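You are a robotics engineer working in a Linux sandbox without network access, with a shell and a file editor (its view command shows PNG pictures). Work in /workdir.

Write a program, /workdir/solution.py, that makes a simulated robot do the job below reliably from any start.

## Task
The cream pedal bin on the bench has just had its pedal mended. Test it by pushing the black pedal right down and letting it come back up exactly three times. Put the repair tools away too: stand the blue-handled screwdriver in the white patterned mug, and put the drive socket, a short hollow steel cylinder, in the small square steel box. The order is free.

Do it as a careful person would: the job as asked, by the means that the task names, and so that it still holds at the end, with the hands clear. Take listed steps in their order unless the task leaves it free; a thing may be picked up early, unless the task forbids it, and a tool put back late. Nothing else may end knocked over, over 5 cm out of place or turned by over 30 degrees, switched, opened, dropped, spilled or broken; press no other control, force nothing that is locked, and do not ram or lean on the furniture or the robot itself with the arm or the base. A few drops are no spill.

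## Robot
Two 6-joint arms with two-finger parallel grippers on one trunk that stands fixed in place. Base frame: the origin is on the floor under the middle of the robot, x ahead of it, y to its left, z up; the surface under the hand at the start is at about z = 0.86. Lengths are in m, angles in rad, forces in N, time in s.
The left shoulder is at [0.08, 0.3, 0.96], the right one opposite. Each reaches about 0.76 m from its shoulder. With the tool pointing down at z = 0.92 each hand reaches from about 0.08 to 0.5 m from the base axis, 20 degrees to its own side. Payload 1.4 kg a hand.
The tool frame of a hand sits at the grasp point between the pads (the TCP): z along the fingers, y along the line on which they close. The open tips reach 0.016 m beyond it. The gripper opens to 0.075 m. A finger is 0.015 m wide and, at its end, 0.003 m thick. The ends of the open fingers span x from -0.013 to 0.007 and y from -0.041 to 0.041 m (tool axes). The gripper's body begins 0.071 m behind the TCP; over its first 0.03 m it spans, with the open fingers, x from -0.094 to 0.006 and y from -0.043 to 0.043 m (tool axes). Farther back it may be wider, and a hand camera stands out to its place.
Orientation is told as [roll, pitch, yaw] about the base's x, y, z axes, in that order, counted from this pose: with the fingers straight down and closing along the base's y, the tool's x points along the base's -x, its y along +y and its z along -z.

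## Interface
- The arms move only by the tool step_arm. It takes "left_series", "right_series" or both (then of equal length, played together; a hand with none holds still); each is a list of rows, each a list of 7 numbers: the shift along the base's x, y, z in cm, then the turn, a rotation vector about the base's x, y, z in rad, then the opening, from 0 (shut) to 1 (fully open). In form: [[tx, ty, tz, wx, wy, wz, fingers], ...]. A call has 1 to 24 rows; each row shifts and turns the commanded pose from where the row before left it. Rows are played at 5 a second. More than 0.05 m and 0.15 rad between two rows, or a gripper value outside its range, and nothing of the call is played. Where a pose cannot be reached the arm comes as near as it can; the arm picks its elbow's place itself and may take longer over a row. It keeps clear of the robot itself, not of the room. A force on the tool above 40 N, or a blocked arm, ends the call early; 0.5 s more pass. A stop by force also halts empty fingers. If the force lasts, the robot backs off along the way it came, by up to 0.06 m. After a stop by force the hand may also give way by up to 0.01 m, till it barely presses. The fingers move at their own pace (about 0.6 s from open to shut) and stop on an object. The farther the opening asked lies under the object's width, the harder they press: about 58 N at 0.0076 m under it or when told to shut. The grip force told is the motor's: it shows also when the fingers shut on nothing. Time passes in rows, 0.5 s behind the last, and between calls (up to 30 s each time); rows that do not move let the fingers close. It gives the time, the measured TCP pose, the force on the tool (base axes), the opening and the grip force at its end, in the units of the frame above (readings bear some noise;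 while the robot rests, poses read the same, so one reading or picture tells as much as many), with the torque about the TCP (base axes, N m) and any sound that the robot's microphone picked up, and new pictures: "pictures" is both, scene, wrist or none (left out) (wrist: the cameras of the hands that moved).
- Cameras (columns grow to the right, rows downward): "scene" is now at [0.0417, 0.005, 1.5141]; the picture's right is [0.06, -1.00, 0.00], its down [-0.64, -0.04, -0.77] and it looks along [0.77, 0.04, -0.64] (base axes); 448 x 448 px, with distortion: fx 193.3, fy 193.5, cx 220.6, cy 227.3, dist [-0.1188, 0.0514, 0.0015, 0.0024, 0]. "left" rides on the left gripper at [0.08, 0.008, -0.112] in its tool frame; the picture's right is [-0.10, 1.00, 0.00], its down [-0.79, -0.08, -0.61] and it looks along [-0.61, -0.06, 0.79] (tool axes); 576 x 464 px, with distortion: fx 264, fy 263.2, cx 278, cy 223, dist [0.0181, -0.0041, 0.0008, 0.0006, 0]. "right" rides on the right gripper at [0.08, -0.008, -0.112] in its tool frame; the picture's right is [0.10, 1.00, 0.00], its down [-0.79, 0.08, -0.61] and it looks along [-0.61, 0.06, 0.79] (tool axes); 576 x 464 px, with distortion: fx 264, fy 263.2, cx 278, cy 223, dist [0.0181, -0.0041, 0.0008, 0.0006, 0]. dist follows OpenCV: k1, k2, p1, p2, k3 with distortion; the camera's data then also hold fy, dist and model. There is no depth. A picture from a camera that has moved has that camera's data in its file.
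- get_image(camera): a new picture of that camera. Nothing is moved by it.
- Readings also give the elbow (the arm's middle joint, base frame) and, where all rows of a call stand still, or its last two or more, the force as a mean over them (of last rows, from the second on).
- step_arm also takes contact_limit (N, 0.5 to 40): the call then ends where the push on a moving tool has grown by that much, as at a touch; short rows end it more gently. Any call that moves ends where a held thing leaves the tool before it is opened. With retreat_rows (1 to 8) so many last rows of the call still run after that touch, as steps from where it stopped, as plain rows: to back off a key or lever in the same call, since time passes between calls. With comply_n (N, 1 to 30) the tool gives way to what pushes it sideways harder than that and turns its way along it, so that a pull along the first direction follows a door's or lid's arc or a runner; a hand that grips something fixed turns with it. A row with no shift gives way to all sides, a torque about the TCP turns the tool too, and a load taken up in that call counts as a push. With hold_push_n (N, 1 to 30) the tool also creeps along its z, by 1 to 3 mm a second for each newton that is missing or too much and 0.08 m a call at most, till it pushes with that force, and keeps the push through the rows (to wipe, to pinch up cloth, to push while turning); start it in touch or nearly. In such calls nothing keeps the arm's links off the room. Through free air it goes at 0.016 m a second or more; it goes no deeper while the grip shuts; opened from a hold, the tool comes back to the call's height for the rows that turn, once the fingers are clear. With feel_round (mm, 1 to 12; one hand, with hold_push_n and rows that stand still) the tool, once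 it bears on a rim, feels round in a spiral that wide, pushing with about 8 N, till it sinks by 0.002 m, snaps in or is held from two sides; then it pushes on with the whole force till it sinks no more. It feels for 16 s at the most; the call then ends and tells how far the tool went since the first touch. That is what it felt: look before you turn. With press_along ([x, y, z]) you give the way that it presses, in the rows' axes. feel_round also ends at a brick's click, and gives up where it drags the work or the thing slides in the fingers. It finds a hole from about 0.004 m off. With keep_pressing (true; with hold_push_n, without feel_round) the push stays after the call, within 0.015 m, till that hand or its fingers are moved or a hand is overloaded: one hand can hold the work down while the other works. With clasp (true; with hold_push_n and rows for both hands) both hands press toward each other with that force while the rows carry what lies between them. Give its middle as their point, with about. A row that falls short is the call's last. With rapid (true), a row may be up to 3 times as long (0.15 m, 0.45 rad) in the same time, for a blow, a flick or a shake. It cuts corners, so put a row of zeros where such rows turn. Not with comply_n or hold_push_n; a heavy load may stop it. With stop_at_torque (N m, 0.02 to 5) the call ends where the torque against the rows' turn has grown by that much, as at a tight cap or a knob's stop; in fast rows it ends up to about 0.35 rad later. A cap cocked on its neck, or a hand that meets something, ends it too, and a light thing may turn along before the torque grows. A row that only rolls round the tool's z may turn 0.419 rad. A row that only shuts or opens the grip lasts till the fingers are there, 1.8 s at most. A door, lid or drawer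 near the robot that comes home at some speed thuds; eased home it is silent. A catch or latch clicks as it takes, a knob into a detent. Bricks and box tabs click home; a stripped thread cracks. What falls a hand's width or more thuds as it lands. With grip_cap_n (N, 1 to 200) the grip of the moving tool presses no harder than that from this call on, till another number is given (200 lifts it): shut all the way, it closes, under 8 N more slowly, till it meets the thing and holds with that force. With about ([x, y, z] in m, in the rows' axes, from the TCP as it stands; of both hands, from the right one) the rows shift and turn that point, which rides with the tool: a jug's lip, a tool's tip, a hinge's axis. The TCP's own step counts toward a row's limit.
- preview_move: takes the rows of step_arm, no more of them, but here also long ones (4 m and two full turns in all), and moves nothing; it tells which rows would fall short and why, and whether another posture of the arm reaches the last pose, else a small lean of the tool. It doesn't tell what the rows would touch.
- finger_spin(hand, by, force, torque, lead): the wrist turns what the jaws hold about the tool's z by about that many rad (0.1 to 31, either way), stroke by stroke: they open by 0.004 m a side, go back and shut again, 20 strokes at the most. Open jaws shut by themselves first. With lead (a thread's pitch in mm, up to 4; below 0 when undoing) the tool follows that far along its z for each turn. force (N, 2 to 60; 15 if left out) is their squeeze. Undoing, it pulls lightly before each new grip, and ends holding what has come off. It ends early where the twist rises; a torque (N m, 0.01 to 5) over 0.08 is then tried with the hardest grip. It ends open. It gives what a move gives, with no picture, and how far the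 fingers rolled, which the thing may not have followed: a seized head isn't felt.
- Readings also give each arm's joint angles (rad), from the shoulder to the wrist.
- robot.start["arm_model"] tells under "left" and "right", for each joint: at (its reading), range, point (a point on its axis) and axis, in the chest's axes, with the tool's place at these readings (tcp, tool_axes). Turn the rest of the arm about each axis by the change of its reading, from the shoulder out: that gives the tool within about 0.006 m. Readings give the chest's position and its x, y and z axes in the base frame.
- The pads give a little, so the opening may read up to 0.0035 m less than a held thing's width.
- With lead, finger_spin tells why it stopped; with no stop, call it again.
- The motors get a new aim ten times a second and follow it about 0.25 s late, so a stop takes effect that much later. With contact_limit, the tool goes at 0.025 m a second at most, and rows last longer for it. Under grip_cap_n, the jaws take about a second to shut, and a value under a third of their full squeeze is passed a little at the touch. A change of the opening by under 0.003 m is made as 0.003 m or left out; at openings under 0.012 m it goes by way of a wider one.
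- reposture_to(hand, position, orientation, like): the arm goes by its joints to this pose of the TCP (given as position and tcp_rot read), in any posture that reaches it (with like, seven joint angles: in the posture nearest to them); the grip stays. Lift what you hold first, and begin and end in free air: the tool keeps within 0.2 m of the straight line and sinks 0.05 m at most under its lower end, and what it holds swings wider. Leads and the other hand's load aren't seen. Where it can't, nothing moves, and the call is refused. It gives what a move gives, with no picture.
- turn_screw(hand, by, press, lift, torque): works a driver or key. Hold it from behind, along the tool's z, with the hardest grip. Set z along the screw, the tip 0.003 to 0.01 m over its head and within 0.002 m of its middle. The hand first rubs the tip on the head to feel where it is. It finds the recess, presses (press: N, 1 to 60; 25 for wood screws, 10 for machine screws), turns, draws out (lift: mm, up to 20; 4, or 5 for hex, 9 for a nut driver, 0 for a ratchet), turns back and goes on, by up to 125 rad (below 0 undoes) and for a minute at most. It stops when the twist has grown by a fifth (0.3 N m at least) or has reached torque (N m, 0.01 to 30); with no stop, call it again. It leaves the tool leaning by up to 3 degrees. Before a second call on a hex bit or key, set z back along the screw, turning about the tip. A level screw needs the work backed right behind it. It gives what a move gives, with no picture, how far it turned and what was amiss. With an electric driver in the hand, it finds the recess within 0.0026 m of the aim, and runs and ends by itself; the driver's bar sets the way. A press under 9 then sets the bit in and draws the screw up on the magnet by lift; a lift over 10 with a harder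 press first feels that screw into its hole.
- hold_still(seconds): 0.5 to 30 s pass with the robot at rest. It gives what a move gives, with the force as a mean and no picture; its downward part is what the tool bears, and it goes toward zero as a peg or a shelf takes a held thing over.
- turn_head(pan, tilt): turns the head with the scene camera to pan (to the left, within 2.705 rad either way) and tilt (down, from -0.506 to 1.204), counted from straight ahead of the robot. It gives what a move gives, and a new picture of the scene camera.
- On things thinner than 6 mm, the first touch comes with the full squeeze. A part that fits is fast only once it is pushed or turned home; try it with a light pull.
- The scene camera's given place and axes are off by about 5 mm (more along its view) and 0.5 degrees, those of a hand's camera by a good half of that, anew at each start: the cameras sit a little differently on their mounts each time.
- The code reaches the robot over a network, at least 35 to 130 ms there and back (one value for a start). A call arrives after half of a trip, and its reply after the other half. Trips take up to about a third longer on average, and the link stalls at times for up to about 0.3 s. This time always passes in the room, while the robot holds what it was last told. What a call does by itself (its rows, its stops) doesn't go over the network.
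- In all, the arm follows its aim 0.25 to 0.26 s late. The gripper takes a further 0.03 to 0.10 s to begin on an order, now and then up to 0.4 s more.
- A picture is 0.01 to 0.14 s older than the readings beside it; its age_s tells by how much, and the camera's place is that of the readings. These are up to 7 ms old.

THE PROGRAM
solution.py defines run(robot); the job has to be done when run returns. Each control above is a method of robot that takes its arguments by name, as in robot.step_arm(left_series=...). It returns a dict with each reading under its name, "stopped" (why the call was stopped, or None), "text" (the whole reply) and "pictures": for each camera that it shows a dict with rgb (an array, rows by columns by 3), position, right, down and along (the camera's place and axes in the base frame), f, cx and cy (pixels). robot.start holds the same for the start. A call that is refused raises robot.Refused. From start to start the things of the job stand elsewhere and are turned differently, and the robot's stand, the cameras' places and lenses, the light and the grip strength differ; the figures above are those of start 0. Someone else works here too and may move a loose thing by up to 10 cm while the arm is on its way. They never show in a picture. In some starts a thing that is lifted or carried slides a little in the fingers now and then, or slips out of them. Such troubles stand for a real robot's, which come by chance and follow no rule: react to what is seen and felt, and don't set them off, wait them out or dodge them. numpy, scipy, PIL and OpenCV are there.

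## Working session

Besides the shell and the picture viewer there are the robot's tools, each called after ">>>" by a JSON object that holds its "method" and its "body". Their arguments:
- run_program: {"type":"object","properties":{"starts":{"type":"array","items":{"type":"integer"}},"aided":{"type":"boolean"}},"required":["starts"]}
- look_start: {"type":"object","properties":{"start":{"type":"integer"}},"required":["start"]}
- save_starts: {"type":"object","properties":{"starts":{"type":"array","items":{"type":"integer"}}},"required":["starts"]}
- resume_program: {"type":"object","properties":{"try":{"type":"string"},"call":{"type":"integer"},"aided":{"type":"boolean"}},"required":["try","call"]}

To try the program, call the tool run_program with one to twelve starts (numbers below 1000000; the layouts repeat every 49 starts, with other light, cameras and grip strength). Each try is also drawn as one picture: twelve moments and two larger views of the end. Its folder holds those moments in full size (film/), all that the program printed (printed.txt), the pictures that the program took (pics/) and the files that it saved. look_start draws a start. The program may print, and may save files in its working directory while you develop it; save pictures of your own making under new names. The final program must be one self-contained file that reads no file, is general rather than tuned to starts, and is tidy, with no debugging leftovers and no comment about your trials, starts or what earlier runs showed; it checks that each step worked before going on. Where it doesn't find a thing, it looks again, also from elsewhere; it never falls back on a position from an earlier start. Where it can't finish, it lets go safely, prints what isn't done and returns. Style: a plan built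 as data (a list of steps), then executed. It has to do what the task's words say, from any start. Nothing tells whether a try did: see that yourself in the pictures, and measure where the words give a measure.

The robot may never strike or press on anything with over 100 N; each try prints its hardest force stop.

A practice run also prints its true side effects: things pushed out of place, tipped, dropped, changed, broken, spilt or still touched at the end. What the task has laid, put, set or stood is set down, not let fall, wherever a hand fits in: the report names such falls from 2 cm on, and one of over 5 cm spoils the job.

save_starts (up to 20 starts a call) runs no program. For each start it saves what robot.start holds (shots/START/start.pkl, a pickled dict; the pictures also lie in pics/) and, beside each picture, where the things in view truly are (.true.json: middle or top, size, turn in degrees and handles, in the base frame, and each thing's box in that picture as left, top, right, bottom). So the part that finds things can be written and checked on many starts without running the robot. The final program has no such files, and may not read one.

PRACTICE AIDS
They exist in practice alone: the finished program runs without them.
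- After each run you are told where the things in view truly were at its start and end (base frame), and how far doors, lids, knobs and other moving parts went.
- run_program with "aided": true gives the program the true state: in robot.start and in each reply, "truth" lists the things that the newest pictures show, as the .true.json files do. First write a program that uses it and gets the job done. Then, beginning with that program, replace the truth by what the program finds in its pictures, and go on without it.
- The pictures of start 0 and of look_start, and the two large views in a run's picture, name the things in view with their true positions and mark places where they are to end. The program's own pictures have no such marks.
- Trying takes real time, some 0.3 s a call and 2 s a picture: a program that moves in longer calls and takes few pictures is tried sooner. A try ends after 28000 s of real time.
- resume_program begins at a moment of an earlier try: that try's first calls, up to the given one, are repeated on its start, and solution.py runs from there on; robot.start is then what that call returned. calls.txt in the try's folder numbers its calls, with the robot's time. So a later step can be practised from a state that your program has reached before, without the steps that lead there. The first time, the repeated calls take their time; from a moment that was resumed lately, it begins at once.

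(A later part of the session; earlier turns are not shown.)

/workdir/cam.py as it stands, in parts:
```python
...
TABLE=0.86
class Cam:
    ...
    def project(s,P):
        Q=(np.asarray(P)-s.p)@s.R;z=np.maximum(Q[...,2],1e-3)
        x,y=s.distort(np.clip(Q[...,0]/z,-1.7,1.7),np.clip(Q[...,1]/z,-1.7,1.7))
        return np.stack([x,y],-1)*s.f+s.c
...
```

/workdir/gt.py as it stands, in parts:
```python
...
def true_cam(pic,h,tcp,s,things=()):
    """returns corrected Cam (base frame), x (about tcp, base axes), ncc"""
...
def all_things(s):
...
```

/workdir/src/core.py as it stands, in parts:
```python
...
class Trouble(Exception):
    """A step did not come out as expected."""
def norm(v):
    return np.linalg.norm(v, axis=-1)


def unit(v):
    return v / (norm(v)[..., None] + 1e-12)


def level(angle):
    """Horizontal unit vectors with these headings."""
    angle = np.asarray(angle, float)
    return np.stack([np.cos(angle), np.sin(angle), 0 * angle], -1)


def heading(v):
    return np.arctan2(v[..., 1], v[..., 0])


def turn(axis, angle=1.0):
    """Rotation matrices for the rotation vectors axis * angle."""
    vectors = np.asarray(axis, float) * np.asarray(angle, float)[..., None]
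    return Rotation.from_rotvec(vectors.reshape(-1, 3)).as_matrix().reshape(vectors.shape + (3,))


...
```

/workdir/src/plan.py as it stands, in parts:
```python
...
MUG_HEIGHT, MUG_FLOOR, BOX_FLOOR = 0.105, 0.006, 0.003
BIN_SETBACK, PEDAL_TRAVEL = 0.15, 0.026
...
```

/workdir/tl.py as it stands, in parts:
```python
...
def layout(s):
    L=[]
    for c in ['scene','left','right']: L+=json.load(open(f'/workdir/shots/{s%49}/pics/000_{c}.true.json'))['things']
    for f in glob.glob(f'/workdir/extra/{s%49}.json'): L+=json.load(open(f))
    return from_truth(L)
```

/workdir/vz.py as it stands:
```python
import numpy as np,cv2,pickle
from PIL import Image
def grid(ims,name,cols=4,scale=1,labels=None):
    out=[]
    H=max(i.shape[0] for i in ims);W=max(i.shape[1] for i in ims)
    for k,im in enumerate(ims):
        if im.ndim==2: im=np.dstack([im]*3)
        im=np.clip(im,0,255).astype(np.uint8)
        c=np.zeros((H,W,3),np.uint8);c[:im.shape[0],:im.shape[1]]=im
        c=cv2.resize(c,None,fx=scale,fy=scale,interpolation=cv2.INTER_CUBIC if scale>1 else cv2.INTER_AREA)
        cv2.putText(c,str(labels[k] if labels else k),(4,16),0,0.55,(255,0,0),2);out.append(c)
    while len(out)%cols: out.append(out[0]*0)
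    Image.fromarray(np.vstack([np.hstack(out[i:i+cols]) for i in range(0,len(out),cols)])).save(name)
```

View /workdir/viz/crop_mug.png

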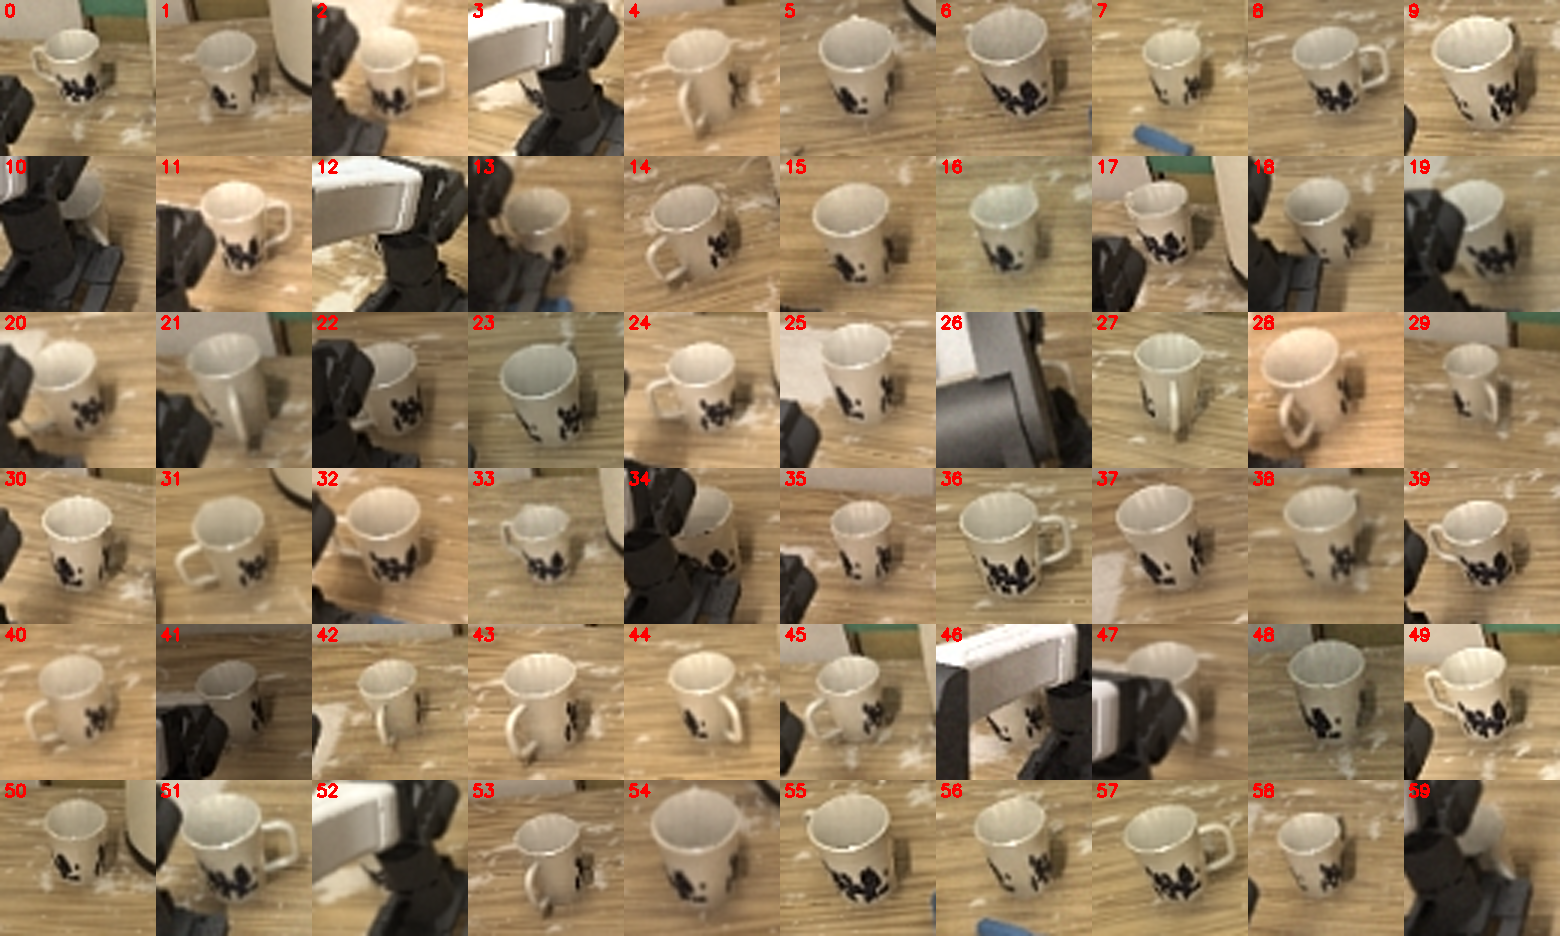

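```bash
cd /workdir && cat > /tmp/v.py <<'E'
import sys,pickle;sys.path[:0]=['/workdir']
from vz import grid as vgrid
from tl import *
from cam import Cam
import gt
def ent(s,tag):
    st,L=pickle.load(open(f'runs/016_start{s}/log.pkl','rb'))
    e=[e for e in L if e['tag']==tag][0];h,p=list(e['reply']['pictures'].items())[0]
    return e['reply'],h,p
ims=[];lab=[]
for s,tag,name,z in [(32,'screwdriver near','screwdriver',0.872),(26,'screwdriver near','screwdriver',0.872),(26,'pedal near','pedal',0.904),(32,'box far','box',0.885),(32,'socket near','socket',0.89),(26,'socket near','socket',0.89)]:
    r,h,p=ent(s,tag);o=gt.true_cam(p,h,np.array(r[h+'_position']),s,gt.all_things(s).values())
    c=o[0];print(s,tag,o[1].round(3),o[2:]);T=layout(s)[name]
    ax=T.axis if abs(T.axis[2])<0.5 else X
    n=np.cross(Z,ax);res=0.0003
    a,b=np.meshgrid(np.arange(-280,280)*res,np.arange(-200,200)*res)
    P=T.position*[1,1,0]+z*Z+a[...,None]*ax-b[...,None]*n+(0.035*ax if name=='screwdriver' else 0)
    uv=c.project(P).astype(np.float32);im=cv2.remap(p['rgb'],uv[...,0],uv[...,1],cv2.INTER_CUBIC)
    for k in range(-8,9):
        x=int(280+k*0.01/res);im[::6,x]=(255,255,0) if k else (255,0,0)
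        y=int(200+k*0.01/res)
        if 0<=y<400: im[y,::6]=(255,255,0) if k else (255,0,0)
    ims.append(im);lab.append(tag)
vgrid(ims,'viz/m.png',3,1,lab)
for t in ent(26,'survey')[0]['truth']: print({k:(np.round(v,4).tolist() if not isinstance(v,(str,dict)) and k!='handles' else v) for k,v in t.items()})
E
python /tmp/v.py
```

```text
Traceback (most recent call last):
  File "/tmp/v.py", line 12, in <module>
    r,h,p=ent(s,tag);o=gt.true_cam(p,h,np.array(r[h+'_position']),s,gt.all_things(s).values())
                                                ~^^^^^^^^^^^^^^^
KeyError: 'left_position'
```

View /workdir/viz/m.png

```text
The path /workdir/viz/m.png does not exist. Please provide a valid path.
```

```bash
cd /workdir && cat >> tl.py <<'E'
def load(run):
    """list of (tag, camera name, picture, merged state) of a run"""
    st,L=pickle.load(open(f'{run}/log.pkl','rb'));state=dict(st);out=[]
    for e in L:
        state={**state,**e['reply']}
        for h,p in (e['reply'].get('pictures') or {}).items(): out.append((e['tag'],h,p,state))
    return out
E
python - <<'E'
import re
s=open('/tmp/v.py').read()
s=s.replace("""    st,L=pickle.load(open(f'runs/016_start{s}/log.pkl','rb'))
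    e=[e for e in L if e['tag']==tag][0];h,p=list(e['reply']['pictures'].items())[0]
    return e['reply'],h,p""","""    t,h,p,r=[e for e in load(f'runs/016_start{s}') if e[0]==tag][0]
    return r,h,p""")
open('/tmp/v.py','w').write(s)
E
python /tmp/v.py
```

```text
32 screwdriver near [ 0.     0.003 -0.003 -0.001 -0.041  0.   ] (np.float64(0.7225651649527792), np.int64(4999))
26 screwdriver near [-0.001 -0.005 -0.001 -0.013  0.031 -0.033] (np.float64(0.8290508677074255), np.int64(11065))
26 pedal near [-0.004 -0.001 -0.001  0.007  0.022 -0.024] (np.float64(0.9292889446875141), np.int64(3601))
32 box far [-0.002  0.003 -0.005  0.001  0.058 -0.022] (np.float64(0.866103388875423), np.int64(19112))
32 socket near [-0.002 -0.011 -0.007  0.04   0.006  0.01 ] (np.float64(0.5714300088191865), np.int64(6894))
26 socket near [-0.002 -0.003 -0.003  0.028  0.029 -0.026] (np.float64(0.6250358054490792), np.int64(9759))
{'name': 'pedal', 'centre': [0.449, 0.47, 0.899], 'handles': [[0.447, 0.468, 0.904]], 'moves': 'turns', 'axis': [0.71, -0.71, 0.0], 'pivot': [0.622, 0.643, 0.896], 'now': -0.0, 'shut_open': [0.0, 6.0]}
{'name': '70 mm blue screwdriver', 'centre': [0.233, 0.498, 0.873], 'size': [0.17, 0.029, 0.025], 'yaw': -150.0, 'tilt': 0, 'foot_top_z': [0.86, 0.885]}
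{'name': 'site mug', 'top': [0.295, 0.769, 0.866], 'size': [0.044, 0.044], 'yaw': -51.0}
{'name': '19 mm drive socket', 'centre': [0.484, 0.337, 0.875], 'size': [0.027, 0.027, 0.03], 'yaw': 130.0, 'tilt': 0, 'foot_top_z': [0.86, 0.89]}
{'name': 'steel back box', 'top': [0.525, 0.15, 0.863], 'size': [0.062, 0.062], 'yaw': 51.0}
{'name': 'stud finder', 'centre': [-0.007, 0.799, 0.874], 'size': [0.06, 0.14, 0.028], 'yaw': -35.0, 'tilt': 0, 'foot_top_z': [0.86, 0.888]}
```

View /workdir/viz/m.png

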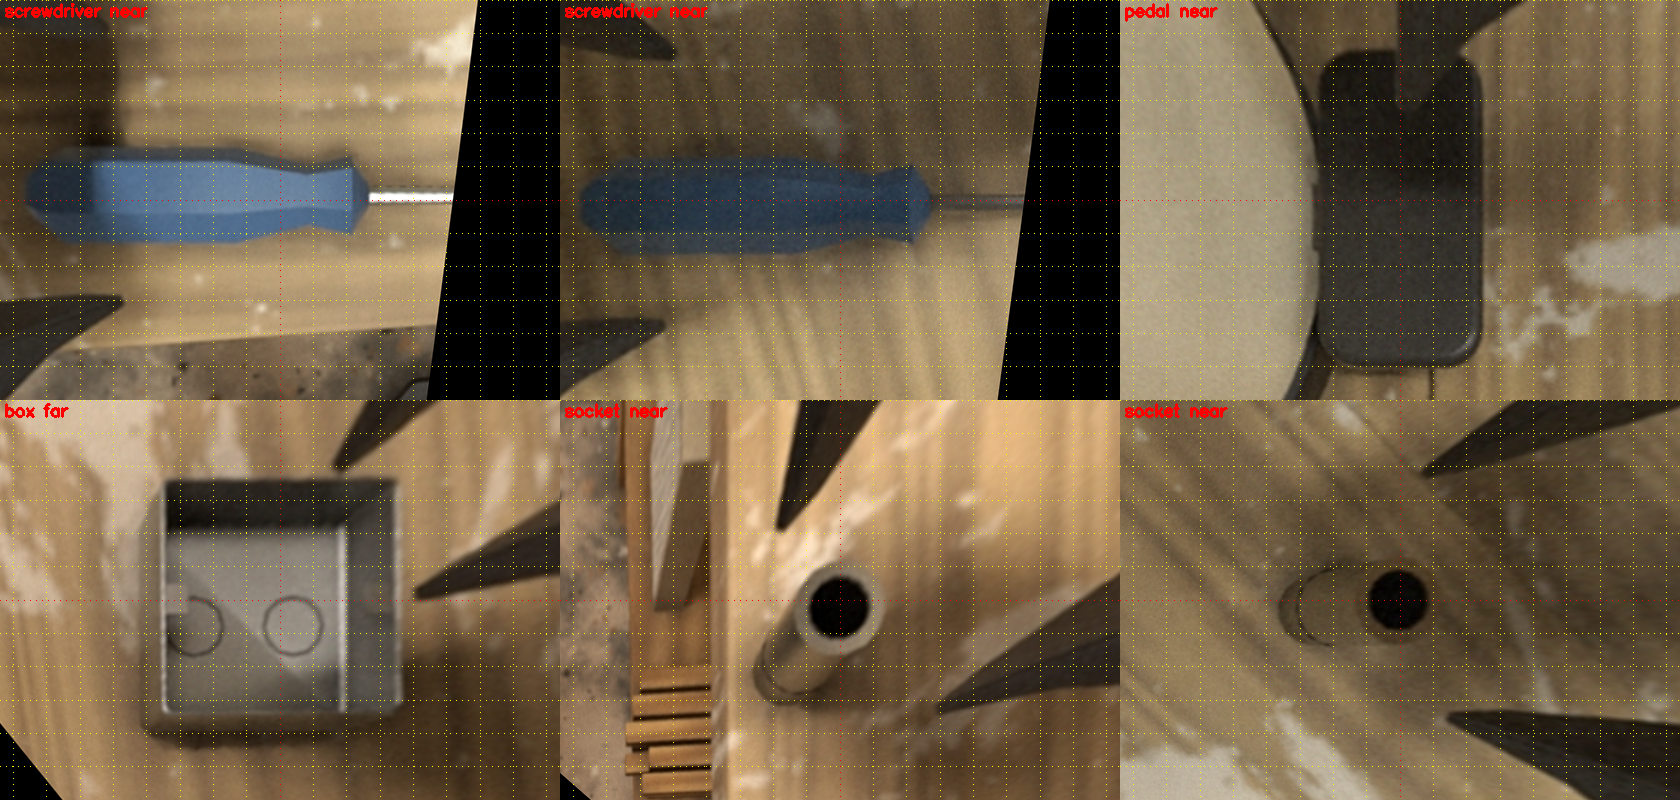

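```bash
cd /workdir && cat > src/vision.py <<'E'
from plan import *  # dev

# ---------------------------------------------------------------- seeing

# edges: pairs of end points; normals: of the two faces at each edge; cues: (colour, weight, points that have it).
Shape = namedtuple("Shape", "edges normals cues rest yaws size")
Fit = namedtuple("Fit", "score thing up")


def circle(radius, count, height=0.0):
    return radius * level(np.arange(count) * 2 * np.pi / count) + height * Z


def plate(corner, half_x, half_y):
    """A rectangle with rounded corners."""
    arcs = corner * level((np.arange(4)[:, None] + np.linspace(0, 1, 4)) * np.pi / 2)
    signs = np.array([[1, 1, 0], [-1, 1, 0], [-1, -1, 0], [1, -1, 0]])
    return (arcs + (signs * [half_x - corner, half_y - corner, 0])[:, None]).reshape(-1, 3)


def block(xs, ys, zs):
    return np.stack(grid(xs, ys, zs), -1)


def solid(section, profile, piece, orientation=np.eye(3), offset=(0, 0, 0)):
    """Short edges of a body whose section is scaled along a profile of (height, scale), with their faces' normals."""
    rings = np.array([scale * section + height * Z for height, scale in profile]) @ orientation.T + offset
    onward = np.roll(rings, -1, 1)
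    faces = unit(np.cross((onward - rings)[1:] + (onward - rings)[:-1], np.diff(rings, axis=0)))
    ends = [(rings[1:-1], onward[1:-1]), (rings[:-1], rings[1:])]
    sides = [(faces[:-1], faces[1:]), (faces, np.roll(faces, 1, 1))]
    ends, sides = (np.vstack([np.stack(pair, 2).reshape(-1, 2, 3) for pair in pairs]) for pairs in (ends, sides))
    cuts = [np.linspace(a, b, int(norm(b - a) / piece) + 2) for a, b in ends]
    edges = np.vstack([np.stack([cut[:-1], cut[1:]], 1) for cut in cuts])
    return edges, np.repeat(sides, [len(cut) - 1 for cut in cuts], 0)


def joined(*solids):
    return [np.vstack(parts) for parts in zip(*solids)]


ROUND, LYING = circle(1.0, 28), turn(Y, np.pi / 2)
SOCKET_PROFILE = [(-0.015, 0.0129), (-0.015, 0.013), (0.015, 0.0135), (0.015, 0.009), (0.0149, 0.009)]
HANDLE_PROFILE = [(-0.038, 0), (-0.038, 0.006), (-0.027, 0.0137), (0.022, 0.0137), (0.043, 0.0088), (0.057, 0.0116),
                  (0.062, 0.003), (0.085, 0.003)]
MUG_PROFILE = [(0, 0.03), (0.001, 0.034), (0.012, 0.039), (MUG_HEIGHT, 0.042), (MUG_HEIGHT, 0.0419)]
BIN_PROFILE = [(-0.044, 0.12), (-0.044, 0.121), (-0.022, 0.121), (-0.022, 0.118), (0.05, 0.118)]
SHAPES = {
    "socket": Shape(*solid(ROUND, SOCKET_PROFILE, 0.004),
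                    [("black", 1.0, circle(0.004, 5, 0.015)), ("bench", 0.7, circle(0.022, 10, 0.008)),
                     ("bench", 0.3, circle(0.036, 10, -0.005))], 0.015, 1, 0.004),
    "screwdriver": Shape(*solid(ROUND, HANDLE_PROFILE, 0.006, LYING),
                         [("blue", 1.0, block(np.linspace(-0.028, 0.052, 7), [-0.005, 0.005], 0)),
                          ("bench", 0.5, block(np.linspace(-0.03, 0.07, 4), [-0.028, 0.028], 0))], 0.0125, 16, 0.01),
    "box": Shape(*solid(plate(0.002, 1.0, 1.0)[::4], [(0, 0.0359), (0, 0.036), (0.025, 0.036), (0.025, 0.0359)], 0.007),
                 [("steel", 1.0, block([-0.024, 0, 0.024], [-0.024, 0, 0.024], [0.008, 0.02])),
                  ("bench", 0.7, circle(0.07, 14, 0.012))], 0.0, 1, 0.01),
    "mug": Shape(*solid(ROUND, MUG_PROFILE, 0.01),
                 [("pale", 1.0, np.vstack([circle(0.028, 9, MUG_HEIGHT), circle(0.012, 3, MUG_HEIGHT)])),
                  ("bench", 0.5, circle(0.07, 12))], 0.0, 1, 0.01),
    "pedal": Shape(*joined(solid(plate(0.012, 0.0245, 0.0475), [(-0.008, 0.9), (-0.008, 1), (-0.001, 1), (-0.001, 0.9)], 0.008),
                           solid(circle(1.0, 48), BIN_PROFILE, 0.02, offset=-BIN_SETBACK * X)),
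                   [("dark", 1.0, block([-0.012, 0.012], np.linspace(-0.036, 0.036, 4), -0.003)),
                    ("pale", 1.0, block(-0.06, [-0.06, 0, 0.06], [0.04, 0.08, 0.15, 0.22])),
                    ("bench", 0.5, block([0.03, 0.07], [-0.08, 0.08], -0.044))], 0.044, 24, 0.012),
}


def ramp(values, low, high):
    """-1 at low and beyond, 1 at high and beyond."""
    return np.clip(2 * (values - low) / (high - low) - 1, -1, 1)


class View:
    """A picture without lens distortion, prepared for looking at the bench around a point."""

    def __init__(self, picture, around, reach, hidden=()):
        height, width = picture["rgb"].shape[:2]
        lens = np.array([[picture["f"], 0, picture["cx"]], [0, picture.get("fy", picture["f"]), picture["cy"]], [0, 0, 1]])
        straight = lens + [[0, 0, 30], [0, 0, 30], [0, 0, 0]]
        sources = cv2.initUndistortRectifyMap(lens, np.array(picture["dist"], float), None, straight,
                                              (width + 60, height + 60), cv2.CV_32FC1)
        self.origin, self.around, self.reach = np.array(picture["position"]), around, reach
        self.projection = (straight @ np.array([picture[k] for k in ("right", "down", "along")])).T
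        image = cv2.remap(picture["rgb"].astype(np.float32), *sources, cv2.INTER_LINEAR, None, cv2.BORDER_REPLICATE)
        self.seen = cv2.remap(np.ones((height, width), np.float32), *sources, cv2.INTER_NEAREST)
        for corners in hidden:
            cv2.fillConvexPoly(self.seen, cv2.convexHull(self.project(corners).clip(-9999, 9999).astype(np.int32)), 0)
        red, green, blue = np.log(cv2.GaussianBlur(image, (0, 0), 0.6) + 6).transpose(2, 0, 1)
        self.tones = np.dstack([(red + 2 * green + blue) / 4, blue - red, green - (red + blue) / 2])
        self.tones -= self.wood_tones()
        light, cool, leafy = self.tones.transpose(2, 0, 1)
        plain = ramp(np.abs(leafy + 0.03), 0.22, 0.12)
        colours = {"black": ramp(light, -0.2, -1.3), "dark": ramp(light, -0.25, -0.75), "blue": np.minimum(ramp(cool, 0.6, 1.0), plain),
                   "steel": np.minimum.reduce([ramp(cool, 0.1, 0.35), ramp(cool, 1.0, 0.8), ramp(light, 0.15, -0.2), plain]),
                   "pale": np.minimum(ramp(cool, 0.05, 0.22), ramp(light, -0.5, -0.15)),
                   "bench": np.minimum(ramp(light - cool, -0.9, -0.4), plain)}
        self.colours = {name: (values * self.seen).astype(np.float32) for name, values in colours.items()}
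        self.grains = {}

    def project(self, points):
        scaled = (points - self.origin) @ self.projection
        return (scaled[..., :2] / np.maximum(scaled[..., 2:], 0.01)).astype(np.float32)

    def sample(self, image, pixels):
        return cv2.remap(image, pixels.clip(-9999, 9999), None, cv2.INTER_LINEAR)

    def wood_tones(self):
        """The tones of the bare bench, against which all colours are judged."""
        spots = self.around * [1, 1, 0] + np.vstack([circle(k * self.reach, 30, TABLE) for k in np.linspace(0.2, 0.7, 10)])
        pixels = self.project(spots[None])
        tones = self.sample(self.tones, pixels)[self.sample(self.seen, pixels) > 0.9]
        if len(tones) < 10:
            raise Trouble("the bench is out of sight")
        tones = tones[tones[:, 0] >= np.percentile(tones[:, 0], 90) - 0.8]
        return np.median(tones[tones[:, 1] <= np.percentile(tones[:, 1], 60)], 0)

    def grain(self, blur):
        """Where the picture has edges, and how they run (as cosine and sine of twice their angle)."""
        if blur not in self.grains:
            smooth = cv2.GaussianBlur(self.tones[..., :2], (0, 0), blur)
            down, right = np.gradient(smooth * blur, axis=(0, 1))
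            parts = np.dstack([(down ** 2 - right ** 2).sum(-1), -2 * (down * right).sum(-1), (down ** 2 + right ** 2).sum(-1)])
            parts = cv2.GaussianBlur(parts, (0, 0), 0.7 * blur)
            self.grains[blur] = parts[..., :2] * (self.seen / (parts[..., 2] ** 0.75 * (parts[..., 2] ** 0.25 + 0.25) + 1e-5))[..., None]
        return self.grains[blur]

    def colour_score(self, shape, positions, orientations):
        scores = [weight * self.sample(self.colours[colour], self.project(positions[:, None] + points @ orientations.swapaxes(1, 2))).mean(1)
                  for colour, weight, points in shape.cues]
        return sum(scores) / sum(weight for _, weight, _ in shape.cues)

    def outline(self, shape, position, orientation):
        """The edges that show from here: creases of faces in sight, and the silhouette."""
        sights = (self.origin - position) @ orientation - shape.edges.mean(1)
        facing = (shape.normals * sights[:, None]).sum(-1) > 0
        crease = shape.normals.prod(1).sum(-1) < 0.5
        edges = shape.edges[np.where(crease, facing.any(1), facing[:, 0] != facing[:, 1])]
        return edges

    def edge_score(self, edges, positions, orientations, blur):
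        ends = self.project(positions[:, None] + edges.reshape(-1, 3) @ orientations.swapaxes(1, 2))
        first, second = ends[:, ::2], ends[:, 1::2]
        (right, down), length = (second - first).transpose(2, 0, 1), norm(second - first) + 1e-3
        grain = self.sample(self.grain(blur), (first + second) / 2)
        return ((grain[..., 0] * (right ** 2 - down ** 2) + grain[..., 1] * 2 * right * down) / length).sum(1) / length.sum(1)

    def refine(self, shape, position, orientation, spread, slack, rounds):
        """Shift and turn a shape until it fits best, by drawing ever closer samples. Slack: how free each way is."""
        random, middle, scatter = np.random.default_rng(0), np.zeros(6), np.diag(np.square(spread))
        for blur in rounds:
            samples = random.multivariate_normal(middle, scatter, 120)
            samples[0] = middle
            positions = position + samples[:, :3]
            orientations = turn(samples[:, 3:] * [1, 1, 0]) @ turn(Z, samples[:, 5]) @ orientation
            edges = self.outline(shape, positions[0], orientations[0])
            scores = self.edge_score(edges, positions, orientations, blur) + self.colour_score(shape, positions, orientations)
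            order = np.argsort(0.01 * np.square(samples / slack).sum(1) - scores)[:15]
            scatter = 0.3 * scatter + 0.7 * (samples[order] - middle).T @ (samples[order] - middle) / len(order)
            middle = samples[order].mean(0)
        return scores[order[0]] / 2, positions[order[0]], orientations[order[0]]

    def search(self, shape, free):
        steps = np.arange(-self.reach, self.reach, shape.size)
        spots = self.around * [1, 1, 0] + block(steps, steps, TABLE + shape.rest)
        yaws = turn(Z, np.arange(shape.yaws) * 2 * np.pi / shape.yaws)
        spots = spots[norm((spots - self.around)[:, :2]) < self.reach]
        scores = np.array([np.concatenate([self.colour_score(shape, part, yaw[None]) for part in np.array_split(spots, 4)]) for yaw in yaws])
        return spots, yaws, scores
E
cat > /tmp/v.py <<'E'
import sys,pickle;sys.path[:0]=['/workdir']
from vz import grid as vgrid
from tl import *
from vision import *
from cam import Cam
import gt
ims=[];lab=[]
for s in [26,27,19,32]:
  T=layout(s);G=gt.all_things(s).values()
  for tag,h,p,r in load(f'runs/016_start{s}'):
    name=tag.split()[0]
    if name not in ('mug','pedal') or 'near' in tag: continue
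    o=gt.true_cam(p,h,np.array(r[h+'_position']),s,G)
    if o is None: continue
    c=o[0];print(s,tag,o[1].round(3),o[2:])
    p=dict(p,position=c.p,right=c.R[:,0],down=c.R[:,1],along=c.R[:,2])
    v=View(p,T[name].position,0.15);R=turn(Z,heading(T[name].axis))
    im=np.exp(v.tones[...,0])*150;im=cv2.resize(np.dstack([im]*3).clip(0,255).astype(np.uint8),None,fx=1,fy=1)
    E=v.outline(SHAPES[name],T[name].position,R)
    for a,b in v.project(T[name].position+E@R.T): cv2.line(im,tuple((a*16).astype(int).tolist()),tuple((b*16).astype(int).tolist()),(255,0,0),1,cv2.LINE_AA,4)
    ims.append(im);lab.append(f'{s} {tag}')
vgrid(ims,'viz/m.png',3,1,lab)
E
python /tmp/v.py
```

```text
26 mug [ 0.007 -0.013 -0.007  0.028  0.049 -0.012] (np.float64(0.14882387119234353), np.int64(9278))
26 pedal far [-0.004  0.002 -0.002  0.007  0.034 -0.017] (np.float64(0.9452479182576881), np.int64(4555))
27 mug [-0.003  0.003 -0.005 -0.039  0.016  0.018] (np.float64(0.5451171798049089), np.int64(25719))
27 pedal far [ 0.003  0.003  0.003 -0.017  0.018  0.045] (np.float64(0.9039738716038886), np.int64(8794))
19 mug [-0.007 -0.     0.001 -0.007 -0.017  0.011] (np.float64(0.7870430503623969), np.int64(20201))
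19 pedal far [-0.     0.002 -0.008  0.008  0.06   0.004] (np.float64(0.6461414769903058), np.int64(3192))
32 mug [-0.003 -0.     0.002  0.009 -0.031 -0.007] (np.float64(0.8183387182740735), np.int64(15683))
32 pedal far [-0.    -0.001  0.001 -0.008 -0.016 -0.01 ] (np.float64(0.846134052286367), np.int64(13062))
```

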